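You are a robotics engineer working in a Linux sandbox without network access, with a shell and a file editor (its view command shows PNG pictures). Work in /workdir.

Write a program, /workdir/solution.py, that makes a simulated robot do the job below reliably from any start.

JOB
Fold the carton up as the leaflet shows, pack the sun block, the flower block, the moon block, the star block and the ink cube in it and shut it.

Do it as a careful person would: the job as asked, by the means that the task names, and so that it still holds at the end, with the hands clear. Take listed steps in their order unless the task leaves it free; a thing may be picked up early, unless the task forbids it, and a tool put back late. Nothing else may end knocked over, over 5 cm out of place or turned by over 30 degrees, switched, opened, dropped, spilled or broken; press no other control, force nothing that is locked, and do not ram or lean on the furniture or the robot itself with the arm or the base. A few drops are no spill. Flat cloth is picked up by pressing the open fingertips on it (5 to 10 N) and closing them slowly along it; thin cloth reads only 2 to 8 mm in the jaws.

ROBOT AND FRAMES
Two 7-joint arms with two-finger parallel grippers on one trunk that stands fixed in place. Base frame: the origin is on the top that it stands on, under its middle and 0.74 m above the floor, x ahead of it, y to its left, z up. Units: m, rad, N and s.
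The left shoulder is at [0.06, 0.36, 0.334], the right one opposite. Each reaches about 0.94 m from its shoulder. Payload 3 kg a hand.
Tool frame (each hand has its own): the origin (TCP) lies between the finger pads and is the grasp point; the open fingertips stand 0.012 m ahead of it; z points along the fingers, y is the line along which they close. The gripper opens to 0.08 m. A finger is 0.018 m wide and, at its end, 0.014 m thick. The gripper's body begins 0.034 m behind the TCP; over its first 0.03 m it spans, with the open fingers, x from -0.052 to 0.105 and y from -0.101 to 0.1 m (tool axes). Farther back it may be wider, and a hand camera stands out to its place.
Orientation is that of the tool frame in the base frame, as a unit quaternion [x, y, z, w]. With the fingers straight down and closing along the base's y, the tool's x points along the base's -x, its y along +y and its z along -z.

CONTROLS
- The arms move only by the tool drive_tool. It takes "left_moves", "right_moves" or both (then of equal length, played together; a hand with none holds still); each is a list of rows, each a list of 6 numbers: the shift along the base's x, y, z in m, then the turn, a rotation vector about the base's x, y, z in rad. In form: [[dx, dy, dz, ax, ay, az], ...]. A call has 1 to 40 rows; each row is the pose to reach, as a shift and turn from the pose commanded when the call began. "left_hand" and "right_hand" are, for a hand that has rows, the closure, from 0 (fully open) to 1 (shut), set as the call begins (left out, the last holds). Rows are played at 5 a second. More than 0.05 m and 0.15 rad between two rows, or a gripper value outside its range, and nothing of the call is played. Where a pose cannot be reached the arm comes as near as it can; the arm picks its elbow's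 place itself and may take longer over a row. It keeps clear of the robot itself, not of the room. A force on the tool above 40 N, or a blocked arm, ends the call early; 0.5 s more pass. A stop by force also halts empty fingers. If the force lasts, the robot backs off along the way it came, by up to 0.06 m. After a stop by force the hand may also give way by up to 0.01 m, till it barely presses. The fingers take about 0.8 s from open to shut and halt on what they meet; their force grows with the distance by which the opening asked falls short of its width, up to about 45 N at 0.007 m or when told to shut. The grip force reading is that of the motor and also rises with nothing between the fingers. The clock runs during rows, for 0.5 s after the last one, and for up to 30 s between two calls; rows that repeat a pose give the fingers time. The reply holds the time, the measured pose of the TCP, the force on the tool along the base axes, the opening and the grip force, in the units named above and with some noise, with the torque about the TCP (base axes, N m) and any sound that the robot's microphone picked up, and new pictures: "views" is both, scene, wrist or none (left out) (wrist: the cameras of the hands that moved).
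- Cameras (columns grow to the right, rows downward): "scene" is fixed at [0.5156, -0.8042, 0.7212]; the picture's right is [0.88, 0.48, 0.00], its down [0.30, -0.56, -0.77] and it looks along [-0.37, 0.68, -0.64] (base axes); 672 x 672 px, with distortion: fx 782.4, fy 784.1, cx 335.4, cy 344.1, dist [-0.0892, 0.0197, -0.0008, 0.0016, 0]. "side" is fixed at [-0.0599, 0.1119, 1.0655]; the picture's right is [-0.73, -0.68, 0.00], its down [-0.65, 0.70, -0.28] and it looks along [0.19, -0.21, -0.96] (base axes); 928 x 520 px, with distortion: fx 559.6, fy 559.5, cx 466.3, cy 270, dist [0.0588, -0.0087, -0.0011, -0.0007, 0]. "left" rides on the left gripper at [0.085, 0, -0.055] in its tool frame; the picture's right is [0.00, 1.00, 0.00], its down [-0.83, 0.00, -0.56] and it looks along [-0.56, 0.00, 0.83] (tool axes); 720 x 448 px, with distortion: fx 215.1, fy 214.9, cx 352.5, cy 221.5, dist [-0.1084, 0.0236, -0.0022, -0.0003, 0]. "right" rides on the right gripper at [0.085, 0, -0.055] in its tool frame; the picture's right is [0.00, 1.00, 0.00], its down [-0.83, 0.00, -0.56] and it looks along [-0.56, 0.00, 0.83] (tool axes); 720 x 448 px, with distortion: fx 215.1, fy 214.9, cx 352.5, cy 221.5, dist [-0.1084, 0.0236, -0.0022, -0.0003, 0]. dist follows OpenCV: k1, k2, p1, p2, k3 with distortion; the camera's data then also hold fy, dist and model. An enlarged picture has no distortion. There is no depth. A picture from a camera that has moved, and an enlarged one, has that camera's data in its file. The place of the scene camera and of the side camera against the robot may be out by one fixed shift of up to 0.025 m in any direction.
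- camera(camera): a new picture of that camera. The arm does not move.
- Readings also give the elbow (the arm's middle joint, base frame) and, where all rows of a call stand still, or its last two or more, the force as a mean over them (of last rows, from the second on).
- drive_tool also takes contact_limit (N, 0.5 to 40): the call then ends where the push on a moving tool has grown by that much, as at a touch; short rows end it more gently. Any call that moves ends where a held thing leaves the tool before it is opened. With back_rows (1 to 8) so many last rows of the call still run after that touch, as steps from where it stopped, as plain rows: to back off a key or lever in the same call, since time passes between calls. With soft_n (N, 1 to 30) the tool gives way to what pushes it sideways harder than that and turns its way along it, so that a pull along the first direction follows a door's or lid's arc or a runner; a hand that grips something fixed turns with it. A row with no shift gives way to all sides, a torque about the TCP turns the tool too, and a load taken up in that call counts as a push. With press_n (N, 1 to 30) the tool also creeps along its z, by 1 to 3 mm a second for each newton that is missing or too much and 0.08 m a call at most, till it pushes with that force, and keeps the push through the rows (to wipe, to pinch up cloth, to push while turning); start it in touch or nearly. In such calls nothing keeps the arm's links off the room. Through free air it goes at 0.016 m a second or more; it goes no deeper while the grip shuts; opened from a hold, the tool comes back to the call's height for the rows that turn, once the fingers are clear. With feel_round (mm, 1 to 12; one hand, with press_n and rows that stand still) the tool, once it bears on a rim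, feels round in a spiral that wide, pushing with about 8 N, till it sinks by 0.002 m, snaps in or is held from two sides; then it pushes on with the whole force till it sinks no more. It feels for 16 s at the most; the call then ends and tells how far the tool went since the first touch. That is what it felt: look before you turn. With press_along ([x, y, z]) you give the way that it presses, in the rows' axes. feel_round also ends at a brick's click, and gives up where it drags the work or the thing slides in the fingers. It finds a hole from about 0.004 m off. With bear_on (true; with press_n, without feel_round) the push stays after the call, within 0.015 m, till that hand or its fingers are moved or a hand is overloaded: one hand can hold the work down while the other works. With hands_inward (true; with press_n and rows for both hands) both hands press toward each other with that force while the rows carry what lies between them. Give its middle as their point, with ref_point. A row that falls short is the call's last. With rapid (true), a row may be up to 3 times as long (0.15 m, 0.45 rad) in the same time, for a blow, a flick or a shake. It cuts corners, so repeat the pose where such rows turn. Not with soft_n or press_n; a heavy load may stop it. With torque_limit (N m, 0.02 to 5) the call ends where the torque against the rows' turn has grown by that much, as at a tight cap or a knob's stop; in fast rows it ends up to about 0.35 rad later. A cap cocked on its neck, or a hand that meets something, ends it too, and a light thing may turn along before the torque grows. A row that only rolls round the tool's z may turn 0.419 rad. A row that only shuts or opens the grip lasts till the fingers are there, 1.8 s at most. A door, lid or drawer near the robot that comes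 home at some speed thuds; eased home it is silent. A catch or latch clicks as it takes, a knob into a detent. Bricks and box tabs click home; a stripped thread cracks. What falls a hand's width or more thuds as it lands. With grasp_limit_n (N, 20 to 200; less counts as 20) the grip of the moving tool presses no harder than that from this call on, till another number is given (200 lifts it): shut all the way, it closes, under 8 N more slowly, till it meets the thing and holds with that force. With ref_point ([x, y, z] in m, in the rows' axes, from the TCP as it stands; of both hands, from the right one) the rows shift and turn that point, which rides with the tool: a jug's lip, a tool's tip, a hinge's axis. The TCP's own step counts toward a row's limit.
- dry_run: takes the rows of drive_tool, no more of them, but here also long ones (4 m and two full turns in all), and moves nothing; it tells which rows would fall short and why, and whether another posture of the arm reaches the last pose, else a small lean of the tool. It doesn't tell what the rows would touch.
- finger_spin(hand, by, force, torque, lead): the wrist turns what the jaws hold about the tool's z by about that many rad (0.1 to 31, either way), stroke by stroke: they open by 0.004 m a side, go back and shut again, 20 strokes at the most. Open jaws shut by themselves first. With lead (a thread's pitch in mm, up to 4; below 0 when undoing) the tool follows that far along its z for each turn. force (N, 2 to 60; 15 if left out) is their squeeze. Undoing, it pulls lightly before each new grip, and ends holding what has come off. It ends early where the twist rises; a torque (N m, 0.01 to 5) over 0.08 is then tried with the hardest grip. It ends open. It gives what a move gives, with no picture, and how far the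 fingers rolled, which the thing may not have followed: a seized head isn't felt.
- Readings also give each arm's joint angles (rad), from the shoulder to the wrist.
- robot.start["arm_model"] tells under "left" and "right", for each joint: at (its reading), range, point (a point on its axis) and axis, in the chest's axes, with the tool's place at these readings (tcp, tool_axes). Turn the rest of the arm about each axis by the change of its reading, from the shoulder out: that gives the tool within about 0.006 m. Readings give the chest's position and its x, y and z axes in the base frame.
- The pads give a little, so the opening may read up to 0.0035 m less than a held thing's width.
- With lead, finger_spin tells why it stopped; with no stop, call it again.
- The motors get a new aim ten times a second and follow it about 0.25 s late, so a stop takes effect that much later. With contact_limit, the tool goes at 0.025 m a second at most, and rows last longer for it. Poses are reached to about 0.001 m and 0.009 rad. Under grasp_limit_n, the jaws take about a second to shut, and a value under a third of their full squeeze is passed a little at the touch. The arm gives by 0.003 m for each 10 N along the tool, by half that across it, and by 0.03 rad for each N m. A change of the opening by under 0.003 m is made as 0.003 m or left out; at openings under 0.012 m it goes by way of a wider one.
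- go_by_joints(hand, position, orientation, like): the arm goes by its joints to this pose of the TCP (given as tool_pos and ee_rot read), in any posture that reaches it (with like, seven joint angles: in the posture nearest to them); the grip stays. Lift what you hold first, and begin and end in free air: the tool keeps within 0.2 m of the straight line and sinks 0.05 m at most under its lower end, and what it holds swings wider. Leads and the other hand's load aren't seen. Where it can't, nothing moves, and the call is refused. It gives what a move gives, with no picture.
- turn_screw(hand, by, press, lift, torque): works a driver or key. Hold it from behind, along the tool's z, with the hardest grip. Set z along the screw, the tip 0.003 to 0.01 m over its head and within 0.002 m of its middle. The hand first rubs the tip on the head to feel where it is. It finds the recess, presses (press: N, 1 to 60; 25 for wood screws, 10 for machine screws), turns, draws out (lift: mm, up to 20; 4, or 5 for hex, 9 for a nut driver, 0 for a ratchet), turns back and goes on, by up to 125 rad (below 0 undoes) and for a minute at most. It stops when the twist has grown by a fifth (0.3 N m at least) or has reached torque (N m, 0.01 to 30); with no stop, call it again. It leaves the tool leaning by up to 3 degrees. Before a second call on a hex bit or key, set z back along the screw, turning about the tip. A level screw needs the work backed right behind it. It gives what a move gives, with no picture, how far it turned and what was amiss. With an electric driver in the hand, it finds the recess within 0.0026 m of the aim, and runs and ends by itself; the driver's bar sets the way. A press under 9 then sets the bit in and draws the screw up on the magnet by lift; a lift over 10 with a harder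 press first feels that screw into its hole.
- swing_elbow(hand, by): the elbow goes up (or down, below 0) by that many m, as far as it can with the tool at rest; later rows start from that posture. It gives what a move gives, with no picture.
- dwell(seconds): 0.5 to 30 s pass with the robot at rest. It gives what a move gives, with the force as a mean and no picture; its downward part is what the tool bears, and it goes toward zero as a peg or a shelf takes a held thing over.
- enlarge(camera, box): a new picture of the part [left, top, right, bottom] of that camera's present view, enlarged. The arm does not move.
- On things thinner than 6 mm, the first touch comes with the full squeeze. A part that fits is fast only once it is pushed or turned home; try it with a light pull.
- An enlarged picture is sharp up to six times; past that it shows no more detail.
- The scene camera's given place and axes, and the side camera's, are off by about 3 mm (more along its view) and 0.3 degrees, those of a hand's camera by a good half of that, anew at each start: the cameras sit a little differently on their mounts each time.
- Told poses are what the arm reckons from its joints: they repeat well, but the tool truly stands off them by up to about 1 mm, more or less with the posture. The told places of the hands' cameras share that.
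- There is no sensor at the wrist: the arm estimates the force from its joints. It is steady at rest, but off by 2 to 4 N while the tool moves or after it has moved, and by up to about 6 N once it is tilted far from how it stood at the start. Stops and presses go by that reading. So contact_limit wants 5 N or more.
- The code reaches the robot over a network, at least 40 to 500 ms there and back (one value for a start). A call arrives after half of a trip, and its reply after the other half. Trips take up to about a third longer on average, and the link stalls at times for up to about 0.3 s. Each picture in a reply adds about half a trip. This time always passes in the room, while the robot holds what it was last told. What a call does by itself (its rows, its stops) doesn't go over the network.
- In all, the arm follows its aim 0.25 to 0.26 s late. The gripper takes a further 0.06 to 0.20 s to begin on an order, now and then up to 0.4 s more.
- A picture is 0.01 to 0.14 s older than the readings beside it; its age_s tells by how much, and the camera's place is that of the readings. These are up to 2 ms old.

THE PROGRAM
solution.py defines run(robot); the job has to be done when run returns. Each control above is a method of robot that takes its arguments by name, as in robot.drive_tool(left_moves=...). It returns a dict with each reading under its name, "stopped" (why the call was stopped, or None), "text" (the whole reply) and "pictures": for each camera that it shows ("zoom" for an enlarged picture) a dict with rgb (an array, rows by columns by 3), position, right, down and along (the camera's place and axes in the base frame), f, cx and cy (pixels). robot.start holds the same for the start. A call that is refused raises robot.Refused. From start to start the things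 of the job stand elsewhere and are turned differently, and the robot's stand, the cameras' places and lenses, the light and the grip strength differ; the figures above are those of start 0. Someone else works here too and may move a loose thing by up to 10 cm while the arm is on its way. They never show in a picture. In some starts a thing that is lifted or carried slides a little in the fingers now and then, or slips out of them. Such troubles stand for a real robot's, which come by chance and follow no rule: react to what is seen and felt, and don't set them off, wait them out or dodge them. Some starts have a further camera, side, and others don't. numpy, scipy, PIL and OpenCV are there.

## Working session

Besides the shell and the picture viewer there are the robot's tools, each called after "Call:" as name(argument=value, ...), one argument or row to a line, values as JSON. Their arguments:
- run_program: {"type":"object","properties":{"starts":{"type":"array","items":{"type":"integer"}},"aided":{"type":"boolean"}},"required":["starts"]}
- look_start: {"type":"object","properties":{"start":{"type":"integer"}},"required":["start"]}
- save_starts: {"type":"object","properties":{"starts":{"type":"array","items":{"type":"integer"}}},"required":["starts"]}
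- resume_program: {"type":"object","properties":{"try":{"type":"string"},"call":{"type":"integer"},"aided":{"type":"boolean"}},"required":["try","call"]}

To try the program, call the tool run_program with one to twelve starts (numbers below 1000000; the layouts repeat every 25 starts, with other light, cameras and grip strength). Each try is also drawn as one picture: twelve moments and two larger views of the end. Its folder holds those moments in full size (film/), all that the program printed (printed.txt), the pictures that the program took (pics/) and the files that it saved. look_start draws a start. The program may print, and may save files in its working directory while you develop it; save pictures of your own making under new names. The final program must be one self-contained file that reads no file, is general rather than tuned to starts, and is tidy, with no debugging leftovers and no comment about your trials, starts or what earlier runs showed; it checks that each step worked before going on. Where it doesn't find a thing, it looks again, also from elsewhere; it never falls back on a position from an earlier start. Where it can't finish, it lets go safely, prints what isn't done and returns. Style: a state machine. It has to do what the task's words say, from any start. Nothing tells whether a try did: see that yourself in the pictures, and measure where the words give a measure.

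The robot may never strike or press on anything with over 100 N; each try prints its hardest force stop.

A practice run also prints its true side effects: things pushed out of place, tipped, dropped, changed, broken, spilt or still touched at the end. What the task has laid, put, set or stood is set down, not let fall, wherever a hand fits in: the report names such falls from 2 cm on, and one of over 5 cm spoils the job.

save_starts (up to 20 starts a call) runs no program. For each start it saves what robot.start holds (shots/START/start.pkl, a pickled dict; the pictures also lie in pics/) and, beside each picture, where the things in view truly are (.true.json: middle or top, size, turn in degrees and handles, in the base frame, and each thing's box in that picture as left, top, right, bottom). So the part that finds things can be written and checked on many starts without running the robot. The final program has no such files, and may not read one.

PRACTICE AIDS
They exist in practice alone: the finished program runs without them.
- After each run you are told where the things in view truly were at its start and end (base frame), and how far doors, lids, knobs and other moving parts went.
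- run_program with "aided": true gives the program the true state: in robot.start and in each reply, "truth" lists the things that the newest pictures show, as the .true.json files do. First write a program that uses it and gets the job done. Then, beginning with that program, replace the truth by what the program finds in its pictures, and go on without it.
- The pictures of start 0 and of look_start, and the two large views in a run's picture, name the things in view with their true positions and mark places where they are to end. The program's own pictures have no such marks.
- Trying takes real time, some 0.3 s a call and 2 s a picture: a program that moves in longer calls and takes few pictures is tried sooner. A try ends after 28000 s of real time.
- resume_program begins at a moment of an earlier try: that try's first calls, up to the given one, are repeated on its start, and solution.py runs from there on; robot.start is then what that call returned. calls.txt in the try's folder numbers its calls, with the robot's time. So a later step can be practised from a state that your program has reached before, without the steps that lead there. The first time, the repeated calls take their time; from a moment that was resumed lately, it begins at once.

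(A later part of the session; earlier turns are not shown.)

```bash
cd /workdir; for f in dev/s4.py dev/s5.py dev/s6.py dev/e22.py dev/replay.py; do echo "#### $f"; cat $f; done
```

```text
#### dev/s4.py
def about(B,pose,vz,deg):
    "turn a pose about the carton's u axis through (v,z); deg>0 lifts the front"
    Q=rot(B.C[:,0],-deg); c=B.W(0,*vz); return (c+Q@(pose[0]-c),Q@pose[1])
def lidpt(psi,r,h=0):
    a=np.radians(psi); return 71.5+r*np.cos(a)-h*np.sin(a),1.5+r*np.sin(a)+h*np.cos(a)
def rock(x,top=75):
    b=x.b; B=x.B
    b.go(left=[B.pose((100,130,130),0),B.pose((30,-20,200),-20),B.pose((-80,-60,230),-20),(np.array([0.38,0.28,0.3]),down(170))])
    b.joints('left',np.array([0.2,0.68,0.36]),down(235),like=[-1.2,-0.5,0,2.6,0,1.0,0])
    b.go(right=B.pose((-82,100,150),60)); B=x.B=Box(0.256,0.057,180)
    def G(z,B,l=33): return B.pose((-82,-33,z),90,(0,0),l,270)
    b.joints('right',*G(150,B,15),like=[0.8,0,0,2.5,0,0.7,-0.7])
    b.go(right=G(70,B),grip={'right':0.65})
    b.go(right=G(31,B),step=0.015); b.go(right=G(31,B),grip={'right':1},hold=4)
    B=x.B=Box(0.255,-0.04,185); P=G(31,B)
    b.go(right=[P]+[about(B,P,(71.5,1.5),a) for a in np.linspace(0,top,12)[1:]],step=0.012,hold=2,tag='rock'); rep(x)
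    x.r.dwell(seconds=10); b.cam('scene')
    b.go(right=[about(B,P,(71.5,1.5),a) for a in np.linspace(top,0,12)[1:]],step=0.015,hold=2,tag='back'); rep(x)
    B=x.B=Box(0.28,-0.045,195); P=G(31,B)
    b.go(right=P,step=0.01,turn=0.06,hold=1)
    b.go(right=P,grip={'right':0.65},hold=3); b.go(right=G(80,B)); b.cam('scene'); b.carton()
def twist(x):
    b=x.b; B=x.B
    def F(psi,d,r=15,u=-25):
        v,z=lidpt(psi,182.2); a=np.radians(d); return B.pose((u,v+r*np.cos(a),z+r*np.sin(a)),0,(0,0),90-d,90)
    b.go(right=[B.pose((-60,60,170),45),F(31,90,90),F(31,62,65)],grip={'right':0}); b.cam('scene'); b.cam('right')
    b.go(right=F(31,62),step=0.015); b.go(right=F(31,62),grip={'right':1},hold=4,tag='pinched'); rep(x)
    d0=62
    for psi,d in ((31,90),(31,120),(30,148)):
        b.go(right=[F(psi,a) for a in np.linspace(d0,d,5)[1:]],turn=0.1,hold=1,tag=f'twist {d}'); d0=d; b.cam('scene'); rep(x)
    x.r.dwell(seconds=10)
    b.go(right=[F(31,a) for a in np.linspace(148,105,5)[1:]],turn=0.1,hold=1)
    b.go(right=F(31,105),grip={'right':0.3},hold=3); b.go(right=F(31,105,70)); b.cam('scene'); rep(x)
def pack(x):
    b=x.b; B=x.B
    spots=[(-28,44),(-28,8),(28,8),(-28,-28),(28,-28)]
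    b.joints('left',np.array([0.02,0.68,0.36]),down(270),like=[-1.7,-0.6,0,2.6,0,1.2,0])
    b.go(right=[B.pose((-20,60,170),45)])
    for (px,py),(u,v) in zip([(0.221,0.213),(0.16,0.211)],spots[1:]):
        W=lambda z:(np.array([px,py,z+TIP]),down(271))
        b.go(right=[W(0.09),W(0.035)],grip={'right':0.4}); b.go(right=W(0.011),step=0.012)
        b.go(right=W(0.011),grip={'right':1},hold=4,tag='grip')
        b.go(right=[W(0.085),B.pose((u,v,85),90)]); b.go(right=B.pose((u,v,10.5),90),step=0.015,hold=1,tag='set')
        b.go(right=B.pose((u,v,10.5),90),grip={'right':0.52},hold=2); b.go(right=B.pose((u,v,85),90))
    b.cam('right'); b.carton()
#### dev/s5.py
def wings(x):
    b=x.b; robot=x.r; dz=x.dz; H,L=78,40; E=H+L
    b.by('left',[0,0.03,0.16])
    b.joints('left',np.array([0.4,0.33,0.3]),down(160),like=[0,-0.5,0,2.6,0,1.0,0])
    b.go(right=x.B.pose((-82,60,200),90))
    b.joints('right',*x.B.pose((-82,20,150),90),like=[0.8,0,0,2.5,0,0.7,-0.7]); hold_wall(x,-1,20,90)
    B=x.B=Box(0.252,0.055,180)
    b.go(right=B.pose((-82,20,33),90),step=0.01,hold=1,tag='shifted'); free_wall(x,-1)
    def P(s,u,z,lean=0,v=190): return B.pose((s*u,v,z+dz[s]),0,(-s*9.5,0),lean,0 if s>0 else 180)
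    b.go(right=[B.pose((-100,100,100),45)],grip={'right':0.4}); b.joints('right',*P(-1,E+10,80),like=[-0.2,0.2,0.7,2.8,0,0.4,0.5])
    b.go(left=[P(1,60,200,0,0)],grip={'left':0.4}); b.joints('left',*P(1,112,150,0,170),like=[1.7,0.3,-0.1,2.3,0.2,0.6,1.3]); b.go(left=P(1,E+6,80)); rep(x,'left')
    V=[190]
    def both(seq,**kw): return b.go(left=[P(1,*a) for a in seq],right=[P(-1,*a) for a in seq],hold=1,**kw)
    P0=P
    def P(s,u,z,lean=0): return P0(s,u,z,lean,200)
    both([(E+6,6)],grip={'left':0.8,'right':0.8})
    both([(E+6,0.3,-3),(E+2,0.3,-3),(E,0,-3),(E-2,-0.3,-3),(E-2,6,-3)],step=0.003,tag='edge')
    def gap(): return (b.pose('right')[0][0]-b.pose('left')[0][0])*1000
    both([(E-2,14,-3)],step=0.003,tag='lift'); g0=gap()
    for u in (6,8,10,12,13):
        both([(E-u,14,-3)],step=0.002,tag=f'sq {u}'); print('shrunk',g0-gap())
        if g0-gap()>4: break
    rep(x,'left'); robot.dwell(seconds=2)
    both([(E-4,11,-3),(E+2,7,-3),(E+4,4,-3),(E+4,0.5,-3)],step=0.003,tag='released'); rep(x,'left')
    def dig(t,pre,lean=-3,low=6):
        t=np.radians(t); r=L-pre; return (H+r*np.cos(t)+0.7*np.sin(t),max(0.5,1.5+r*np.sin(t)-low),lean)
    both([dig(8,2),dig(12,4),dig(18,6),dig(24,6)],step=0.003,tag='24'); rep(x,'left')
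    both([dig(30,5,-2),dig(37,5,0),dig(45,5,2)],step=0.003,tag='45'); rep(x,'left'); robot.dwell(seconds=2)
    both([dig(35,4,2),dig(28,2,2),dig(22,0,2),dig(20,-5,2),(E+4,4,2),(E-2.5,6,2)],step=0.005,tag='seat'); rep(x,'left')
    def arc(t,pre,lean=4):
        t=np.radians(t); return (H+L*np.cos(t)+1.5*np.sin(t)-pre, min(L-9,L*np.sin(t)-10),lean)
    def over(t,r=30):
        a=np.radians(t); k=(t-90)/60
        return (H+r*np.cos(a)+1.5*np.sin(a),1.5+r*np.sin(a)-1.5*np.cos(a),4+11*min(1,k*1.2))
    def one(s,seq,**kw): return b.go(**{HAND[s]:[P(s,*a) for a in seq]},hold=1,**kw)
    for s in (-1,1):
        one(s,[arc(27,3),arc(32,4),arc(38,4),arc(45,3)]+[arc(t,2) for t in (55,65,75,90)],step=0.005,tag='90'); rep(x,HAND[s])
        one(s,[over(t) for t in (105,115,125,135,145,155,162)],step=0.007,tag='over'); rep(x,HAND[s])
        robot.dwell(seconds=10)
        one(s,[over(t) for t in (145,125,115,105,95)]+[(H+14,31,4)],step=0.01,tag='off')
        if s<0: one(s,[(H+14,20,10),(H+14,7,18),(H+3,7,18)],step=0.007,tag='low stop')
        rep(x,HAND[s])
    b.go(left=P(1,100,80),right=P(-1,100,80,10),tag='up'); rep(x,'left'); rep(x); b.cam('scene')
#### dev/s6.py
def over(x): pass
def shut(x):
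    b=x.b; B=x.B
    def Pp(psi,gap=0,u=-55):
        v,z=lidpt(psi,182.2); return B.pose((u,v+11+gap,z-18),90)
    def face(al,d,lean=10,u=-20):
        a=np.radians(al); return B.pose((u,71.5-d*np.cos(a)+1.5*np.sin(a),50.4+d*np.sin(a)+1.5*np.cos(a)),90,(-9.5,0),lean,90)
    def H(v,z,u=-105): return B.pose((u,v,z),270,(-9.5,0),12,270)
    b.joints('right',*B.pose((-45,100,170),90),like=[-0.5,-0.2,1.1,2.8,0,0.5,-1.1]); b.go(right=[B.pose((-45,250,160),90),Pp(32,14,-40)],grip={'right':0.45})
    b.joints('left',np.array([0.38,0.3,0.3]),down(170),like=[0,-0.5,0,2.6,0,1.0,0])
    b.joints('left',*H(-60,160),like=[0.1,0.2,0.5,2.6,0,0.3,-0.5])
    b.go(left=H(-82,62),grip={'left':0}); b.go(left=[H(-82,22),H(-74.5,22)],step=0.01,hold=1,tag='held')
    b.go(right=[Pp(a,0,u) for a,u in ((32,-40),(40,-40),(50,-40),(60,-40),(70,-35),(80,-30),(88,-30))],step=0.015,hold=1,tag='88'); rep(x)
    b.go(right=[face(86,115,12,-30),face(78,105,15,-30),face(74,88,15,-30)],step=0.01,hold=1,tag='106'); rep(x); b.cam('scene')
    b.go(right=[face(67,84,15,-30),face(60,78,15,-25)],step=0.01,hold=1,tag='60'); rep(x)
    b.go(right=[face(55,60,14),face(53,40,12)],step=0.01,hold=1,tag='53'); rep(x); b.cam('scene')
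    b.go(right=[face(a,40) for a in (47,42,35,30)],step=0.005,hold=1,tag='al 30'); rep(x); b.cam('scene')
    b.go(left=[H(-92,24),H(-108,67)],step=0.01,hold=1,tag='free'); rep(x)
    b.go(right=[face(a,40) for a in (25,20)],step=0.005,hold=1,tag='al 20'); rep(x); b.cam('scene')
    def T(v,z=62,u=15): return B.pose((u,v,z),270,(-9.5,0),8,270)
    b.joints('left',*T(-108,70,-20),like=[1.1,0.09,0,2.9,0,0,-0.2]); b.go(left=[T(-95,67)],grip={'left':0.2}); rep(x,'left')
    for v in (-72,-64,-58):
        b.go(left=T(v,67),step=0.005,hold=1,tag=f'pushed {v}'); rep(x,'left')
    b.cam('scene')
    for al,z in ((17,63),(14,60),(11,58)):
        b.go(right=face(al,40),left=T(-59,z),step=0.002,hold=1,tag=f'al {al}'); rep(x,'left')
    b.go(left=[T(-100,66),T(-115,80,-10)],step=0.01); rep(x,'left')
    for al in (8,4,0,-3):
        b.go(right=face(al,40),step=0.003,hold=1,tag=f'al {al}'); rep(x,'left')
    b.cam('scene'); x.r.dwell(seconds=10)
    b.go(right=[face(10,40),B.pose((-25,90,120),90),B.pose((-25,120,200),90)],step=0.01,tag='off'); rep(x); b.cam('scene'); x.r.dwell(seconds=10); rep(x)
#### dev/e22.py
def run(robot):
    x=X(); x.r=robot; b=x.b=Bot(robot)
    sides(x); shift(x); ears(x); front1(x); front2(x); front3(x); wings(x); rock(x); twist(x); pack(x); over(x); shut(x)
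#### dev/replay.py

# ---- practice only: record replies, replay the first calls of an earlier try ----
import pickle as _pk, os as _os, traceback as _tb
_inner=run
class _Tape:
    def __init__(s,robot):
        s._r=robot; s._n=0; s.Refused=robot.Refused; s._old=[]; s._f=open('tape.pkl','wb')
        if _RESUME:
            with open(_RESUME[0],'rb') as f:
                s._old=[_pk.load(f) for _ in range(_RESUME[1]+1)]
            s.start=s._unpack(s._old[0][2]); _pk.dump(s._old[0],s._f)
        else:
            s.start=robot.start; _pk.dump(('start',{},s._pack(robot.start)),s._f)
    def _pack(s,o):
        o=dict(o)
        if o.get('pictures'): o['pictures']={k:{**c,'rgb':cv2.imencode('.png',c['rgb'])[1].tobytes()} for k,c in o['pictures'].items()}
        return o
    def _unpack(s,o):
        o=dict(o)
        if o.get('pictures'): o['pictures']={k:{**c,'rgb':cv2.imdecode(np.frombuffer(c['rgb'],'u1'),1)} for k,c in o['pictures'].items()}
        return o
    def __getattr__(s,name):
        def call(**kw):
            s._n+=1
            if s._n<len(s._old):
                e=s._old[s._n]; _pk.dump(e,s._f); s._f.flush()
                if e[0]!=name: print('REPLAY MISMATCH',s._n,e[0],name); raise SystemExit
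                for k in ('left_moves','right_moves'):
                    if (k in kw)!=(k in e[1]) or k in kw and np.abs(np.array(kw[k][-1])-e[1][k][-1]).max()>3e-4: print('REPLAY DIFFERS',s._n,k)
                if s._n==len(s._old)-1: print('=== live from here')
                if 'refused' in e[2]: raise s.Refused(e[2]['refused'])
                return s._unpack(e[2])
            try: o=getattr(s._r,name)(**kw)
            except s.Refused as x:
                _pk.dump((name,kw,{'refused':str(x)}),s._f); s._f.flush(); raise
            _pk.dump((name,kw,s._pack(o)),s._f); s._f.flush(); return o
        return call
def run(robot):
    try: _inner(_Tape(robot))
    except SystemExit: pass
    except Exception: print(_tb.format_exc())
```

```bash
cd /workdir; for f in dev/kin.py dev/aik.py dev/box.py dev/sim.py dev/plan.py dev/fake.py tape.py mz.py mont.py top.py; do echo "#### $f"; cat $f; done
```

```text
#### dev/kin.py
import numpy as np, cv2
from scipy.spatial.transform import Rotation as Rot
np.set_printoptions(precision=3,suppress=True,linewidth=200)
def unit(v):
    v=np.asarray(v,float); return v/np.linalg.norm(v)
def rot(axis,deg): return Rot.from_rotvec(unit(axis)*np.radians(deg)).as_matrix()
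def frame(z,x):
    z=unit(z); x=unit(np.asarray(x,float)-z*(z@x)); return np.c_[x,np.cross(z,x),z]
UP=np.array([0,0,1.])
def down(az,lean=0,lean_az=None):
    a=np.radians(az); R=frame([0,0,-1],[np.cos(a),np.sin(a),0])
    if lean:
        b=np.radians(az if lean_az is None else lean_az); R=rot([-np.sin(b),np.cos(b),0],lean)@R
    return R
DH=[(0,0.333,0),(0,0,-90),(0,0.316,90),(0.0825,0,90),(-0.0825,0.384,-90),(0,0,90),(0.088,0,90)]
LO=np.array([-2.862,-1.728,-2.862,-3.037,-2.862,0.0175,-2.862]); HI=np.array([2.862,1.728,2.862,-0.105,2.862,3.717,2.862])
BASE={'left':np.array([0.06,0.36,0.001]),'right':np.array([0.06,-0.36,0.001])}
def toq(h,j):
    s=-1 if h=='left' else 1
    return np.array([s*j[0],j[1],s*j[2],-j[3],J5*s*j[4],np.pi-j[5],s*j[6]+np.pi/4])
def toj(h,q):
    s=-1 if h=='left' else 1
    return np.array([s*q[0],q[1],s*q[2],-q[3],J5*s*q[4],np.pi-q[5],s*(q[6]-np.pi/4)])
J5=1
_F=[]
for a,d,al in DH:
    c,s=np.cos(np.radians(al)),np.sin(np.radians(al))
    _F.append(np.array([[1,0,0,a],[0,c,-s,-s*d],[0,s,c,c*d],[0,0,0,1.]]))
_T=np.eye(4); _T[:3,:3]=rot(UP,135); _T[2,3]=0.207
def fk(h,q):
    T=np.eye(4); T[:3,3]=BASE[h]; out=[T]
    for i in range(7):
        c,s=np.cos(q[i]),np.sin(q[i])
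        T=T@_F[i]@np.array([[c,-s,0,0],[s,c,0,0],[0,0,1,0],[0,0,0,1.]]); out.append(T)
    out.append(T@_T); return out
def rv(R):
    v=np.array([R[2,1]-R[1,2],R[0,2]-R[2,0],R[1,0]-R[0,1]])/2; s=np.linalg.norm(v); c=(np.trace(R)-1)/2
    return v*np.arctan2(s,c)/s if s>1e-9 else v
def jac(F):
    z=np.array([T[:3,2] for T in F[1:8]]); p=np.array([T[:3,3] for T in F[1:8]])
    return np.r_[np.cross(z,F[8][:3,3]-p).T,z.T]
def ik(h,p,R,q,it=60,lim=True):
    q=q.copy()
    for k in range(it):
        F=fk(h,q); e=np.r_[p-F[8][:3,3],rv(R@F[8][:3,:3].T)]
        if np.linalg.norm(e)<1e-5: return q,True
        J=jac(F); d=J.T@np.linalg.solve(J@J.T+1e-4*np.eye(6),e)
        q=q+d*min(1,0.4/np.abs(d).max())
        if lim: q=np.clip(q,LO,HI)
    return q,np.linalg.norm(e)<1e-3
def cap(a,b,r,r2=None):
    a,b=np.array(a,float),np.array(b,float); n=max(1,int(np.ceil(np.linalg.norm(b-a)/(0.6*r)))); r2=r if r2 is None else r2
    return [[*(a+(b-a)*k/n),r+(r2-r)*k/n] for k in range(n+1)]
def box(x,y,z,r):
    g=[np.linspace(a+r,b-r,max(1,int(np.ceil((b-a-2*r)/r))+1)) if b-a>2*r else [(a+b)/2] for a,b in (x,y,z)]
    return [[i,j,k,r*1.1] for i in g[0] for j in g[1] for k in g[2]]
SPH=[cap((0,0,0.03),(0,0,0.1),0.072,0.062)+cap((-0.1,0.04,0.03),(-0.1,-0.04,0.03),0.055)+cap((-0.05,0.03,0.04),(-0.05,-0.03,0.04),0.055),
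 cap((0,0,-0.17),(0,-0.02,-0.09),0.057)+cap((0,-0.02,-0.09),(0,-0.075,0),0.057)+cap((0,-0.075,0),(0,-0.03,0),0.057),
 cap((0,0,0.03),(0,0,0.075),0.057)+cap((0,0,0.075),(0,-0.09,0.02),0.057)+cap((0,-0.09,0.02),(0,-0.17,0),0.057),
 cap((0,0,-0.11),(0.02,0.01,-0.06),0.057)+cap((0.02,0.01,-0.06),(0.0825,0.056,0),0.057),
 cap((0,0,0.057),(-0.06,0.06,0.015),0.057)+cap((-0.06,0.06,0.015),(-0.0825,0.11,0),0.057)+cap((0,0,0.057),(0,0,0.02),0.057),
 cap((0,0,-0.25),(0,0.01,-0.2),0.057)+cap((0,0.03,-0.18),(0,0.085,-0.09),0.045,0.035)+cap((0,0.085,-0.09),(0,0.08,0),0.035,0.05)+cap((0,0.08,0),(0,0.05,0),0.048),
 cap((0,0,0.008),(0.088,0.01,0),0.05,0.046)+cap((0.088,0.038,0),(0.088,-0.03,0),0.046),
 cap((0,0,0.06),(0,0,0.1),0.045)+cap((0.02,0.02,0.08),(0.045,0.045,0.085),0.026),
 box((-0.022,0.022),(-0.102,0.102),(-0.1,-0.034),0.02)+cap((0,-0.07,-0.1),(0,0.07,-0.1),0.028)+box((-0.054,-0.022),(-0.02,0.02),(-0.09,-0.04),0.015)+[[0.085,0,-0.055,0.022]]+cap((0.085,0,-0.06),(0.03,0,-0.11),0.008)]
SPH=[np.array(s) for s in SPH]
def fingers(w): return np.array(sum([cap((0,s*(w/2+0.007),0.004),(0,s*(w/2+0.015),-0.034),0.009,0.012) for s in (1,-1)],[]))
def spheres(h,q,w=0.0):
    F=fk(h,q); out=[]
    for i,(T,S) in enumerate(zip(F+[F[8]],SPH+[fingers(w)])): out.append(np.c_[S[:,:3]@T[:3,:3].T+T[:3,3],S[:,3],np.full(len(S),i)])
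    return np.vstack(out)
MAST=np.array(cap((0,0,0.01),(0,0,0.05),0.048)+cap((-0.09,0.012,0.093),(0.06,0.012,0.093),0.017)+cap((-0.09,-0.012,0.093),(0.06,-0.012,0.093),0.017)+cap((-0.003,0,0.1),(-0.175,0,0.9),0.018))
def dist(A,B):
    D=np.linalg.norm(A[:,None,:3]-B[None,:,:3],axis=2)-A[:,None,3]-B[None,:,3]
    i,j=np.unravel_index(D.argmin(),D.shape); return D[i,j],i,j
def project(c,P):
    d=np.asarray(P)-np.array(c['position']); z=d@np.array(c['along']); x=d@np.array(c['right'])/z; y=d@np.array(c['down'])/z
    if 'dist' in c:
        k1,k2,p1,p2,k3=c['dist']; r2=x*x+y*y; g=1+k1*r2+k2*r2**2+k3*r2**3
        x,y=x*g+2*p1*x*y+p2*(r2+2*x*x), y*g+p1*(r2+2*y*y)+2*p2*x*y
    return c['cx']+c['f']*x, c['cy']+c.get('fy',c['f'])*y, z

def family(h,p,R,n=14,seed=0):
    "postures along the self-motion that reach the pose (elbow-up ones)"
    az=np.arctan2(*(p-BASE[h])[1::-1]); out=[]
    for q3 in np.linspace(-1.5,1.5,7):
      for q7 in (-2,0.8,2.6):
        q,ok=ik(h,p,R,np.array([az-q3*0.7,0.3,q3,-2.4,0,2.6,q7]),it=40)
        if not ok or any(np.abs(q-x).max()<0.25 for x in out): continue
        out.append(q)
        for sg in (1,-1):
            x=q.copy(); prev=None
            for k in range(60):
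                N=np.linalg.svd(jac(fk(h,x)))[2][-1]
                N=N*sg if prev is None else N*np.sign(N@prev); prev=N
                x,ok=ik(h,p,R,x+0.2*N,it=8,lim=False)
                if not ok or (x<LO).any() or (x>HI).any() or any(np.abs(x-y).max()<0.06 for y in out): break
                out.append(x)
    return out
def leaflet(S,foot=0.31,y0=-0.5,y1=0.1):
    "clearance to a board that leans back 30 deg from x=foot"
    d=(foot-S[:,0])*0.866+S[:,2]*0.5; s=(S[:,0]-foot)*0.5+S[:,2]*0.866
    ds=np.maximum(s-0.306,0); dy=np.maximum(np.maximum(y0-S[:,1],S[:,1]-y1),0)
    out=np.sqrt(np.maximum(d,0)**2+ds**2+dy**2); out=np.where((d<0)&(ds==0)&(dy==0),d,np.where(d<0,np.hypot(ds,dy),out))
    return (out-S[:,3]).min()
def solo(h,q,w=0,foot=0.31):
    S=spheres(h,q,w); L=S[:,4]; o='left' if h=='right' else 'right'
    m=S[L>=2]
    c=dict(mast=dist(m,MAST)[0],own=min(dist(S[L>=6],S[L<=2])[0],dist(S[L==5],S[L<=1])[0]),wrist=dist(S[L>=8],S[L==5])[0]+0.02,leaf=leaflet(m,foot),table=(S[(L>=3)&(L<9),2]-S[(L>=3)&(L<9),3]).min()+0.01,
           lim=min((q-LO).min(),(HI-q).min())*0.2,obase=dist(m,np.array([[*BASE[o][:2],z,0.075] for z in (0.03,0.1,0.17,0.25,0.33)]))[0])
    return S,c
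def best(h,p,R,w=0,foot=0.31,top=12):
    r=[(min(c.values()),q,S,c) for q in family(h,p,R) for S,c in [solo(h,q,w,foot)]]
    r.sort(key=lambda x:-x[0]); return r[:top]
def fmt(c): return ' '.join(f'{k}={v*1000:.0f}' for k,v in c.items() if v<0.04)
def pair(L,Rr,foot=0.31,show=True):
    A=best('left',*L,foot=foot,top=25); B=best('right',*Rr,foot=foot,top=25); res=None
    for a in A:
        for b in B:
            if res and min(a[0],b[0],0.05)<res[0]-0.002: continue
            d,i,j=dist(a[2],b[2]); sc=min(a[0],b[0],d,0.05)+0.05*min(d,0.05)+0.01*(a[0]+b[0])
            if not res or sc>res[0]: res=(sc,d,int(a[2][i,4]),int(b[2][j,4]),a,b)
    if show:
        if res: print(f'  score {res[0]*1000:.0f} arms={res[1]*1000:.0f}(L{res[2]},R{res[3]}) L[{fmt(res[4][3])}] R[{fmt(res[5][3])}]',np.round(toj('left',res[4][1]),2).tolist(),np.round(toj('right',res[5][1]),2).tolist())
        else: print('  none',len(A),len(B))
    return res
#### dev/aik.py
from kin import *
from kin import _F,_T
def Rz(q):
    c,s=np.cos(q),np.sin(q); T=np.zeros(np.shape(q)+(4,4)); T[...,0,0]=c;T[...,1,1]=c;T[...,0,1]=-s;T[...,1,0]=s;T[...,2,2]=1;T[...,3,3]=1; return T
def inv(T):
    o=np.zeros_like(T); R=np.swapaxes(T[...,:3,:3],-1,-2); o[...,:3,:3]=R; o[...,:3,3]=-(R@T[...,:3,3,None])[...,0]; o[...,3,3]=1; return o
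L24=np.hypot(0.316,0.0825); L46=np.hypot(0.384,0.0825); A0=np.arctan2(0.316,0.0825)+np.arctan2(0.384,0.0825)
def aik(h,p,R,n=72):
    E=np.eye(4); E[:3,:3]=R; E[:3,3]=p-BASE[h]
    q7=np.linspace(LO[6],HI[6],n); T6=E@inv(_T)@inv(_F[6]@Rz(q7))
    S=np.array([0,0,0.333]); v=S-T6[:,:3,3]; d=np.linalg.norm(v,axis=1)
    c=(L24**2+L46**2-d*d)/(2*L24*L46); ok=np.abs(c)<1; q4=np.arccos(np.clip(c,-1,1))+A0-2*np.pi
    s5=(inv(_F[2]@_F[3]@Rz(q4)@_F[4])@np.array([0,0,0,1.]))[:,:3]
    s6=np.einsum('nij,ni->nj',T6[:,:3,:3],v); r=np.hypot(s6[:,0],s6[:,1]); ph=np.arctan2(s6[:,0],s6[:,1])
    c=s5[:,2]/r; ok&=np.abs(c)<1; out=[]
    for sg in (1,-1):
        q6=(ph+sg*np.arccos(np.clip(c,-1,1))+1.3)%(2*np.pi)-1.3
        T5=T6@inv(_F[5]@Rz(q6)); s=np.einsum('nij,ni->nj',T5[:,:3,:3],v)
        q5=(np.arctan2(s5[:,1],s5[:,0])-np.arctan2(s[:,1],s[:,0])+np.pi)%(2*np.pi)-np.pi
        M=(T5@inv(_F[3]@Rz(q4)@_F[4]@Rz(q5)))[:,:3,:3]
        for s2 in (1,-1):
            q2=s2*np.arccos(np.clip(M[:,2,2],-1,1)); q1=np.arctan2(s2*M[:,1,2],s2*M[:,0,2]); q3=np.arctan2(s2*M[:,2,1],-s2*M[:,2,0])
            Q=np.c_[q1,q2,q3,q4,q5,q6,q7]; out.append(Q[ok&(Q>LO).all(1)&(Q<HI).all(1)])
    return np.vstack(out)
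def fks(h,Q):
    T=np.tile(np.eye(4),(len(Q),1,1)); T[:,:3,3]=BASE[h]; out=[T]
    for i in range(7): T=T@_F[i]@Rz(Q[:,i]); out.append(T)
    out.append(T@_T); return out
def sph(h,Q,w=0):
    F=fks(h,Q); P=[];r=[];L=[]
    for i,(T,S) in enumerate(zip(F+[F[8]],SPH+[fingers(w)])):
        P.append(np.einsum('nij,kj->nki',T[:,:3,:3],S[:,:3])+T[:,None,:3,3]); r.append(S[:,3]); L+=[i]*len(S)
    return np.concatenate(P,1).astype('f4'),np.concatenate(r).astype('f4'),np.array(L)
def dd(A,ra,B,rb):
    D=(A*A).sum(-1)[...,:,None]+(B*B).sum(-1)[...,None,:]-2*A@np.swapaxes(B,-1,-2)
    return (np.sqrt(np.maximum(D,0))-ra[:,None]-rb[None,:]).min((-1,-2))
def leaf(P,r,foot,y0=-0.5,y1=0.1):
    d=(foot-P[...,0])*0.866+P[...,2]*0.5; s=(P[...,0]-foot)*0.5+P[...,2]*0.866
    e=np.hypot(np.maximum(s-0.306,0),np.maximum(np.maximum(y0-P[...,1],P[...,1]-y1),0))
    return (np.where(e>0,np.hypot(np.maximum(d,0),e),d)-r).min(-1)
MY=np.diag([1,-1,1.])
def post(h,p,R,w=0,foot=0.31,n=72,nat=True):
    mir=h=='left'
    if mir: p=MY@p; R=MY@R@MY
    Q=aik('right',p,R,n)
    if nat: Q=Q[(np.abs(Q[:,2])<0.9)&(np.abs(Q[:,4])<1.2)]
    if not len(Q): return None
    P,r,L=sph('right',Q,w)
    if mir: P[...,1]*=-1
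    m=L>=2; o='left' if h=='right' else 'right'
    OB=np.array([[*BASE[o][:2],z] for z in (0.03,0.1,0.17,0.25,0.33)],'f4'); t=(L>=3)&(L<9)
    c=dict(mast=dd(P[:,m],r[m],MAST[:,:3].astype('f4'),MAST[:,3]),own=np.minimum(dd(P[:,L>=6],r[L>=6],P[:,L<=2],r[L<=2]),dd(P[:,L==5],r[L==5],P[:,L<=1],r[L<=1])),
      wrist=dd(P[:,L>=8],r[L>=8],P[:,L==5],r[L==5])+0.02,leaf=leaf(P[:,m],r[m],foot)+0.01,table=(P[:,t,2]-r[t]).min(1)+0.01,lim=np.minimum(Q-LO,HI-Q).min(1)*0.2+0.01,obase=dd(P[:,m],r[m],OB,np.full(5,0.072)))
    s=np.min(list(c.values()),0); i=np.argsort(-s)
    return dict(s=s[i],Q=Q[i],P=P[i],r=r,L=L,c={k:v[i] for k,v in c.items()})
def why(a,i): return ' '.join(f'{k}={v[i]*1000:.0f}' for k,v in a['c'].items() if v[i]<0.035)
def pair2(Lp,Rp,foot=0.31,show=True,top=14):
    A=post('left',*Lp,foot=foot); B=post('right',*Rp,foot=foot)
    if A is None or B is None:
        if show: print('  none',A is None,B is None)
        return -1
    def sub(a):
        k=np.where(a['s']>=min(a['s'][0],0.02)-0.005)[0]; k=k[np.argsort(a['Q'][k,2])]; return k[np.unique(np.linspace(0,len(k)-1,top).astype(int))]
    ia,ib=sub(A),sub(B); ma=A['L']>=2; mb=B['L']>=1
    D=dd(A['P'][ia][:,None,ma],A['r'][ma],B['P'][ib][None,:,mb],B['r'][mb])
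    sc=np.minimum(np.minimum(D,A['s'][ia,None]),B['s'][None,ib]); i,j=np.unravel_index((np.minimum(sc,0.04)-0.002*(np.abs(A['Q'][ia,2])[:,None]+np.abs(B['Q'][ib,2])[None])).argmax(),sc.shape)
    if show: print(f"  score {sc[i,j]*1000:.0f} arms={D[i,j]*1000:.0f} L[{why(A,ia[i])}] R[{why(B,ib[j])}]",np.round(toj('right',A['Q'][ia[i]]),2).tolist(),np.round(toj('right',B['Q'][ib[j]]),2).tolist())
    return sc[i,j]
if __name__=='__main__':
    p=np.array([0.3,-0.1,0.03]); R=down(195,10); Q=aik('right',p,R); F=fks('right',Q)[8]; print(len(Q),np.abs(F[:,:3,3]-p).max(),np.abs(F[:,:3,:3]-R).max())
    import sys
    xs=np.arange(0.0,0.42,0.03)
    for h,az,lean,la in (('right',180,0,0),('right',270,0,0),('right',90,0,0),('right',0,0,0),('right',180,20,45),('right',270,20,270),('left',90,0,0),('left',270,0,0)):
        print(h,az,lean,la); print('      '+' '.join(f'{x*100:4.0f}' for x in xs))
        for y in np.arange(0.06,-0.37,-0.04):
            row=[]
            for x in xs:
                a=post(h,np.array([x,y,0.03]),down(az,lean,la),foot=1,n=48); row.append('   .' if a is None or a['s'][0]<0 else f"{min(a['s'][0],0.099)*1000:4.0f}")
            print(f'{y*100:5.0f} '+' '.join(row))
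#### dev/box.py
from aik import *
TIP=0.0131
class Box:
    def __init__(s,x,y,yaw): s.o=np.array([x,y,0.]); s.yaw=yaw; s.C=rot(UP,yaw)
    def W(s,u,v,z): return s.o+s.C@np.array([u,v,z])*0.001
    def pose(s,uvz,az,pt=(0,0),lean=0,lean_az=None):
        R=down(s.yaw+az,lean,None if lean_az is None else s.yaw+lean_az)
        return (s.W(*uvz)-R@np.array([pt[0]*0.001,pt[1]*0.001,TIP]),R)
def chk(jl,jr,wl=0,wr=0):
    A=spheres('right',toq('right',np.array(jl)),wl); A[:,1]*=-1; B=spheres('right',toq('right',np.array(jr)),wr); d,i,j=dist(A,B); print(f'{d*1000:.0f} L{A[i,4]:.0f} R{B[j,4]:.0f}',A[i,:3],B[j,:3], 'mast',dist(A[A[:,4]>1],MAST)[0].round(3))
#### dev/sim.py
"offline: follow waypoints with the controller's IK and report the least margins"
from box import *
def arm(h,q,w):
    S=spheres('right',q,w)
    if h=='left': S[:,1]*=-1
    return S
def nearest(h,p,R,like):
    M=MY if h=='left' else np.eye(3); Q=aik('right',M@p,M@R@M,360)
    if not len(Q): return None
    return Q[np.linalg.norm(Q-toq('right',np.array(like)),axis=1).argmin()]
def marg(q,w,foot,hs):
    S={h:arm(h,q[h],w) for h in q}; c={}
    if len(S)>1:
        d,i,j=dist(S['left'][S['left'][:,4]>=2],S['right']); d2=dist(S['right'][S['right'][:,4]>=3],S['left'][S['left'][:,4]<2])[0]; c['arms']=min(d,d2)
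    for h in hs:
        A=S[h]; L=A[:,4]; m=A[L>=2]; l=np.minimum(q[h]-LO,HI-q[h]); t=A[(L>=3)&(L<9)]
        c[h[0]+'mast']=dist(m,MAST)[0]; c[h[0]+'own']=min(dist(A[L>=6],A[L<=2])[0],dist(A[L>=8],A[L==5])[0]+0.02)
        c[h[0]+'leaf']=leaf(m[:,:3],m[:,3],foot,y1=0.2)+0.01; c[h[0]+'lim']=l.min()*0.3
    return c
def follow(ways,like,w=0.0,foot=0.435,show=False):
    "ways: list of dict(hand:pose)"
    q={h:nearest(h,*ways[0][h],like[h]) for h in ways[0]}
    if any(v is None for v in q.values()): return {'ik':-0.1}
    cur=dict(ways[0]); out=marg(q,w,foot,q)
    for k,wy in enumerate(ways[1:]):
        for h,(p,R) in wy.items():
            M=MY if h=='left' else np.eye(3); p0,R0=cur[h]; r=Rot.from_matrix(R@R0.T).as_rotvec(); n=int(max(2,np.linalg.norm(p-p0)/0.02,np.linalg.norm(r)/0.08))
            for t in np.linspace(0,1,n+1)[1:]:
                q[h],ok=ik('right',M@(p0+(p-p0)*t),M@Rot.from_rotvec(r*t).as_matrix()@R0@M,q[h],lim=False)
            cur[h]=(p,R)
        c=marg(q,w,foot,wy)
        if show: print(k+1,{h[0]:toj('right',q[h]).round(1).tolist() for h in wy},low(c))
        for n_,v in c.items(): out[n_]=min(out.get(n_,1),v)
    return out
def low(c): return ' '.join(f'{k}={v*1000:.0f}' for k,v in c.items() if v<0.03)
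#### dev/plan.py
"pick the start postures with which the controller's IK follows the waypoints with the best margins"
from sim import *
def track(h,poses,q,w):
    M=MY if h=='left' else np.eye(3); Q=[q]
    for (p0,R0),(p,R) in zip(poses,poses[1:]):
        r=Rot.from_matrix(R@R0.T).as_rotvec(); n=int(np.ceil(max(np.linalg.norm(p-p0)/0.025,np.linalg.norm(r)/0.1)))
        for t in np.linspace(0,1,n+1)[1:]: q,ok=ik('right',M@(p0+(p-p0)*t),M@Rot.from_rotvec(r*t).as_matrix()@R0@M,q,it=6,lim=False)
        Q.append(q)
    return np.array(Q)
def cands(h,poses,w,foot,n=9,y1=0.2):
    M=MY if h=='left' else np.eye(3); Q=aik('right',M@poses[0][0],M@poses[0][1]@M,240)
    Q=Q[(np.abs(Q[:,2])<1.3)&(Q[:,1]>-1.1)&(np.abs(Q[:,4])<1.7)]; out=[]
    pick=[]
    for q in Q[np.argsort(Q[:,2])]:
        if all(np.abs(q-k).max()>0.3 for k in pick): pick.append(q)
    o='left' if h=='right' else 'right'; OB=np.array([[*BASE[o][:2],z] for z in (0.03,0.1,0.17,0.25,0.33)],'f4')
    for q in pick:
        T=track(h,poses,q,w); P,r,L=sph('right',T,w)
        if h=='left': P[...,1]*=-1
        m=L>=2; t=(L>=3)&(L<9)
        c=dict(mast=dd(P[:,m],r[m],MAST[:,:3].astype('f4'),MAST[:,3]),own=np.minimum(dd(P[:,L>=6],r[L>=6],P[:,L<=2],r[L<=2]),dd(P[:,L>=8],r[L>=8],P[:,L==5],r[L==5])+0.02),
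          leaf=leaf(P[:,m],r[m],foot,y1=y1)+0.01,table=(P[:,t,2]-r[t]).min(1)+0.02,lim=np.minimum(T-LO,HI-T).min(1)*0.3,obase=dd(P[:,m],r[m],OB,np.full(5,0.072)))
        out.append(dict(q=T,P=P,r=r,L=L,c=c,s=min(v.min() for v in c.values())))
    out.sort(key=lambda a:-min(a['s'],0.04)+0.002*abs(a['q'][0,2])); return out[:n]
def txt(a): return ' '.join(f'{k}={v.min()*1000:.0f}@{v.argmin()}' for k,v in a['c'].items() if v.min()<0.03)+' '+str(toj('right',a['q'][0]).round(2).tolist()).replace(' ','')
def plan(ways,w=0.0,foot=0.435,name='',show=True,y1=0.2):
    hs=list(ways[0]); cur=dict(ways[0]); seq={h:[] for h in hs}
    for wy in ways:
        cur.update(wy)
        for h in hs: seq[h].append(cur[h])
    C={h:cands(h,seq[h],w[h] if isinstance(w,dict) else w,foot,y1=y1) for h in hs}
    if any(not c for c in C.values()):
        if show: print(name,'no ik',[h for h in hs if not C[h]])
        return -1
    if len(hs)==1:
        a=C[hs[0]][0]
        if show: print(name,f"{a['s']*1000:.0f}",txt(a))
        return a['s']
    best=None
    for a in C['left']:
        for b in C['right']:
            s=min(a['s'],b['s'],0.04)
            if best and s<best[0]-0.003: continue
            ma=a['L']>=1; mb=b['L']>=1; D=dd(a['P'][:,ma],a['r'][ma],b['P'][:,mb],b['r'][mb])
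            D2=dd(a['P'][:,ma&(a['L']<8)],a['r'][ma&(a['L']<8)],b['P'][:,mb],b['r'][mb]).min()
            sc=min(s,D.min())+0.05*min(D2,0.06)-0.001*(abs(a['q'][0,2])+abs(b['q'][0,2]))
            if not best or sc>best[0]: best=(sc,D,a,b,min(s,D.min()),D2)
    sc,D,a,b,s,D2=best
    if show: print(name,f'{s*1000:.0f} arms={D.min()*1000:.0f}@{D.argmin()}/{D2*1000:.0f} L[{txt(a)}] R[{txt(b)}]')
    return s
#### dev/fake.py
"kinematic stand-in for the robot: checks clearances of solution.py offline"
import sys,os; sys.path.insert(0,'/workdir'); sys.path.insert(0,'/workdir/dev')
from box import *
from tape import load
class Refused(Exception): pass
def arm(h,q,w):
    S=spheres('right',q,w)
    if h=='left': S[:,1]*=-1
    return S
class Fake:
    Refused=Refused
    def __init__(s,o,n,foot=0.42):
        s.start=o; s.q={h:toq('right',np.array(o[h+'_joint angles'])) for h in ('left','right')}; s.w={h:o[h+'_opening'] for h in s.q}; s.n=n; s.foot=foot; s.t=o['t']
    def tcp(s,h):
        F=fk('right',s.q[h])[8]; M=MY if h=='left' else np.eye(3); return M@F[:3,3],M@F[:3,:3]@M
    def reply(s,text=''):
        o={'t':round(s.t,1),'stopped':None,'text':text,'pictures':{},'truth':[]}
        for h in s.q:
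            p,R=s.tcp(h); o.update({h+'_tool_pos':list(p),h+'_ee_rot':list(Rot.from_matrix(R).as_quat()),h+'_wrist_force':[0,0,0],h+'_ft_torque':[0,0,0],h+'_opening':s.w[h],h+'_grasp_force':0,h+'_joint angles':list(toj('right',s.q[h]))})
        return o
    def margins(s,moved):
        S={h:arm(h,s.q[h],s.w[h]) for h in s.q}; c={}
        d,i,j=dist(S['left'],S['right']); c[f'arms']=(d,f'L{S["left"][i,4]:.0f}R{S["right"][j,4]:.0f}')
        for h in moved:
            A=S[h]; L=A[:,4]; m=A[L>=2]; q=s.q[h]; l=np.minimum(q-LO,HI-q); t=A[(L>=3)&(L<9)]
            c[h[0]+' mast']=(dist(m,MAST)[0],''); c[h[0]+' own']=(min(dist(A[L>=6],A[L<=2])[0],dist(A[L==5],A[L<=1])[0],dist(A[L>=8],A[L==5])[0]+0.02),'')
            c[h[0]+' leaf']=(leaf(m[:,:3],m[:,3],s.foot,y1=0.2)+0.01,''); c[h[0]+' table']=((t[:,2]-t[:,3]).min()+0.012,''); c[h[0]+' lim']=(l.min()*0.3,f'J{l.argmin()+1}')
        return c
    def solve(s,h,p,R):
        M=MY if h=='left' else np.eye(3); q,ok=ik('right',M@p,M@R@M,s.q[h],lim=False); s.q[h]=q; return ok
    def report(s,cs,moved,what):
        bad=[]
        for k in cs[0]:
            i=int(np.argmin([c[k][0] for c in cs])); d,x=cs[i][k]
            if d<0.022: bad.append(f'{k} {d*1000:.0f}{x}@{i}/{len(cs)}')
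        if bad or '-v' in sys.argv: print(s.n,what,' '.join(f'{h[0]}={np.round(s.tcp(h)[0]*1000).astype(int).tolist()} q={toj("right",s.q[h]).round(1).tolist()}' for h in moved).replace(', ',','),'|','; '.join(bad))
    def drive_tool(s,**kw):
        s.n+=1; moved=[h for h in s.q if h+'_moves' in kw]; P={h:s.tcp(h) for h in moved}; cs=[]
        for h in moved:
            if h+'_hand' in kw: s.w[h]=0.08*(1-kw[h+'_hand'])
        for i in range(len(kw[moved[0]+'_moves'])):
            for h in moved:
                r=np.array(kw[h+'_moves'][i])
                if not s.solve(h,P[h][0]+r[:3],Rot.from_rotvec(r[3:]).as_matrix()@P[h][1]): print(s.n,'IK fails',h,i)
            cs.append(s.margins(moved)); s.t+=0.2
        s.t+=0.6; s.report(cs,moved,''); return s.reply()
    def go_by_joints(s,hand,position,orientation,like=None):
        s.n+=1; M=MY if hand=='left' else np.eye(3); Q=aik('right',M@np.array(position),M@Rot.from_quat(orientation).as_matrix()@M,720)
        ref=s.q[hand] if like is None else toq('right',np.array(like)); q=Q[np.linalg.norm(Q-ref,axis=1).argmin()]; q0=s.q[hand]; cs=[]
        for t in np.linspace(0,1,16): s.q[hand]=q0+(q-q0)*t; cs.append(s.margins([hand]))
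        s.report(cs,[hand],'joints'); return s.reply()
    def __getattr__(s,name):
        def call(**kw):
            s.n+=1; o=s.reply(); o['pictures']={kw.get('camera','x'):{},'zoom':{}}; s.t+=kw.get('seconds',0); return o
        return call
if __name__=='__main__':
    src=open('/workdir/solution.py').read(); os.makedirs('/tmp/fk',exist_ok=True); os.chdir('/tmp/fk'); g={}; exec(compile(src,'solution.py','exec'),g)
    if g['_RESUME']:
        T=load(g['_RESUME'][0].split('/')[-2][:3]); n=g['_RESUME'][1]; o=[e[2] for e in T[:n+1] if 'left_tool_pos' in e[2]][-1]
    else: n=0; o=dict(load(sys.argv[1])[0][2]); o['pictures']={}
    g['_Tape']._pack=lambda s,o:{}
    g['run'](Fake(o,n)); L=open('log.txt').read().split('=== live')[-1]
    print('\n'.join(l for l in L.split('\n') if 'gap' in l or 'REPLAY' in l)); print(L[L.find('Traceback'):] if 'Traceback' in L else 'end')
#### tape.py
import pickle,sys,glob,os
def load(run):
    d=sorted(glob.glob('/workdir//workdir/runs/*'),key=os.path.getmtime)[-1] if run=='last' else glob.glob(f'/workdir/runs/{run}*')[0]
    out=[]
    with open(d+'/tape.pkl','rb') as f:
        while True:
            try: out.append(pickle.load(f))
            except EOFError: return out
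if __name__=='__main__':
    T=load(sys.argv[1])
    for n in sys.argv[2:]: print(n,T[int(n)][0]); print(T[int(n)][2].get('text',T[int(n)][2])[:1500])
#### mz.py
import cv2,glob,numpy as np,sys,os
d=max(glob.glob('/workdir/runs/*'),key=os.path.getmtime); n=int(sys.argv[1]); cols=int(sys.argv[2]); W=int(sys.argv[3]); kinds=sys.argv[4:] or ['zoom']
f=sorted([x for x in glob.glob(d+'/pics/*.png') if any(x.endswith(k+'.png') for k in kinds)],key=lambda x:int(os.path.basename(x).split('_')[0]))[-n:]
H=max(int(W*cv2.imread(x).shape[0]/cv2.imread(x).shape[1]) for x in f); out=np.zeros((H*((len(f)+cols-1)//cols),W*cols,3),'u1')
for i,x in enumerate(f):
    im=cv2.imread(x); im=cv2.resize(im,(W,int(W*im.shape[0]/im.shape[1])),interpolation=cv2.INTER_AREA); cv2.putText(im,os.path.basename(x)[:-4],(4,16),0,0.5,(0,255,255),1)
    out[i//cols*H:i//cols*H+im.shape[0],i%cols*W:i%cols*W+W]=im
cv2.imwrite('/workdir/v/m.png',out)
#### mont.py
import sys,cv2,numpy as np,glob,os
def mont(files,out='v/m.png',cols=3,w=660):
    ims=[]
    for f in files:
        im=cv2.imread(f); im=cv2.resize(im,(w,int(im.shape[0]*w/im.shape[1])),interpolation=cv2.INTER_AREA)
        im=(255*(im/255.)**0.75).astype('u1')
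        cv2.putText(im,os.path.basename(f)[:-4],(5,20),0,0.6,(0,255,255),2); ims.append(im)
    rows=[]
    for i in range(0,len(ims),cols):
        r=ims[i:i+cols]; H=max(x.shape[0] for x in r); R=np.zeros((H,w*cols,3),'u1')
        for j,x in enumerate(r): R[:x.shape[0],j*w:(j+1)*w]=x
        rows.append(R)
    cv2.imwrite(out,np.vstack(rows))
if __name__=='__main__':
    run=sys.argv[1]
    d=sorted(glob.glob('runs/*'),key=os.path.getmtime)[-1] if run=='last' else glob.glob(f'runs/{run}*')[0]
    cols=int(sys.argv[2]); w=int(sys.argv[3]); fs=[]
    for p in sys.argv[4:]: fs+=sorted(glob.glob(f'{d}/pics/*{p}*.png')+glob.glob(f'{d}/*{p}*.png'))
    print(d,len(fs)); mont(fs,cols=cols,w=w)
#### top.py
import sys,pickle,numpy as np,cv2
sys.path.insert(0,'dev')
from kin import project
def top(c,z=0,x=(-0.3,0.9),y=(-0.75,0.6),res=0.0025):
    X,Y=np.meshgrid(np.arange(x[0],x[1],res),np.arange(y[1],y[0],-res))
    P=np.stack([X,Y,X*0+z],-1); u,v,d=project(c,P)
    D=P-np.array(c['position']); bad=(d<0.01)|(np.hypot(D@np.array(c['right']),D@np.array(c['down']))>2.2*d); u[bad]=-9
    im=cv2.remap(c['rgb'][...,::-1].copy(),u.astype('f4'),v.astype('f4'),1); im=(255*(im/255.)**0.75).astype('u1')
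    for a in np.arange(np.ceil(x[0]*10),x[1]*10): i=int((a/10-x[0])/res); im[::4,i]=(0,255,255); cv2.putText(im,f'{a:.0f}',(i,12),0,0.4,(0,255,255))
    for a in np.arange(np.ceil(y[0]*10),y[1]*10): i=int((y[1]-a/10)/res)-1; im[i,::4]=(0,255,255); cv2.putText(im,f'{a:.0f}',(0,i),0,0.4,(0,255,255))
    return im
if __name__=='__main__':
    ims=[]
    for a in sys.argv[1:]:
        s,cam=a.split(':'); d=pickle.load(open(f'shots/{s}/start.pkl','rb')); im=top(d['pictures'][cam]); cv2.putText(im,a,(20,40),0,0.7,(0,0,255),2); ims.append(im)
    while len(ims)%4: ims.append(ims[0]*0)
    cv2.imwrite('v/m.png',np.vstack([np.hstack(ims[i:i+4]) for i in range(0,len(ims),4)]))
```

```bash
cd /workdir; ls runs | tail -5; ls runs/056*; cat shots/20/pics/*scene*.true.json | head -c 5000; echo; du -sh runs; df -h . | tail -1
```

```text
052_start20
053_start20
054_start20
055_start20
056_start20
calls.txt
film
film.png
log.txt
pics
printed.txt
solution.py
tape.pkl
{"time_s": 0.0, "things": [{"name": "carton", "centre": [0.244, -0.093, 0.002], "size": [0.163, 0.143, 0.003], "yaw": -165.0, "tilt": 0, "foot_top_z": [0.0, 0.003], "box": [264, 329, 390, 423]}, {"name": "sun block", "centre": [0.041, 0.163, 0.014], "size": [0.03, 0.03, 0.02], "yaw": -95.0, "tilt": 0, "foot_top_z": [0.004, 0.024], "box": [277, 215, 300, 237]}, {"name": "carton inside", "top": [0.245, -0.095, 0.003], "size": [0.136, 0.106], "yaw": -165.0}, {"name": "flower block", "centre": [0.102, 0.158, 0.014], "size": [0.03, 0.03, 0.02], "yaw": -95.0, "tilt": 0, "foot_top_z": [0.004, 0.024], "box": [306, 226, 329, 248]}, {"name": "moon block", "centre": [0.223, 0.149, 0.014], "size": [0.03, 0.03, 0.02], "yaw": -95.0, "tilt": 0, "foot_top_z": [0.004, 0.024], "box": [367, 249, 391, 273]}, {"name": "star block", "centre": [0.284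, 0.144, 0.014], "size": [0.03, 0.03, 0.02], "yaw": -95.0, "tilt": 0, "foot_top_z": [0.004, 0.024], "box": [400, 262, 424, 286]}, {"name": "ink cube", "centre": [0.162, 0.153, 0.014], "size": [0.031, 0.031, 0.02], "yaw": -95.0, "tilt": 0, "foot_top_z": [0.004, 0.024], "box": [336, 237, 360, 261]}, {"name": "box folding leaflet", "centre": [0.515, -0.046, 0.133], "size": [0.42, 0.193, 0.265], "yaw": -88.0, "tilt": 0, "foot_top_z": [0.0, 0.265], "box": [401, 191, 637, 577]}, {"name": "yellow t-shirt", "centre": [0.481, 0.35, 0.036], "corners": [[0.38, 0.4, 0.008], [0.528, 0.232, 0.012], [0.58, 0.315, 0.006], [0.41, 0.449, 0.008]], "top_z": 0.115, "own_corners": [[0.402, 0.345, 0.005], [0.474, 0.353, 0.005], [0.53, 0.251, 0.005], [0.426, 0.426, 0.005]], "lies_open": 0.2, "neck": [0.565, 0.327, 0.009], "box": [500, 176, 602, 259]}, {"name": "blue basket", "centre": [0.478, 0.34, 0.04], "size": [0.29, 0.22, 0.08], "yaw": -90.0, "tilt": 0, "foot_top_z": [0.0, 0.08], "box": [470, 148, 634, 285]}, {"name": "carton left side", "centre": [0.347, -0.066, 0.002], "moves": "turns", "axis": [0.26, -0.97, 0.0], "pivot": [0.323, -0.072, 0.002], "now": -0.0, "shut_open": [90.0, 0.0], "box": [377, 346, 420, 427]}, {"name": "carton left front ear", "centre": [0.322, 0.028, 0.002], "handles": [[0.306, 0.047, 0.002]], "moves": "turns", "axis": [0.97, 0.26, 0.0], "pivot": [0.33, 0.0, 0.002], "now": -0.0, "shut_open": [90.0, 0.0], "box": [391, 317, 421, 350]}, {"name": "carton left back ear", "centre": [0.371, -0.159, 0.002], "handles": [[0.367, -0.181, 0.002]], "moves": "turns", "axis": [-0.97, -0.26, 0.0], "pivot": [0.365, -0.132, 0.002], "now": 0.0, "shut_open": [90.0, 0.0], "box": [373, 421, 410, 460]}, {"name": "order tray", "centre": [0.162, 0.153, 0.005], "size": [0.31, 0.075, 0.01], "yaw":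 -5.0, "tilt": 0, "foot_top_z": [0.0, 0.01], "box": [264, 211, 437, 299]}]}
1.3G	runs
/dev/vda        252G  2.9G   79G   4% /
```

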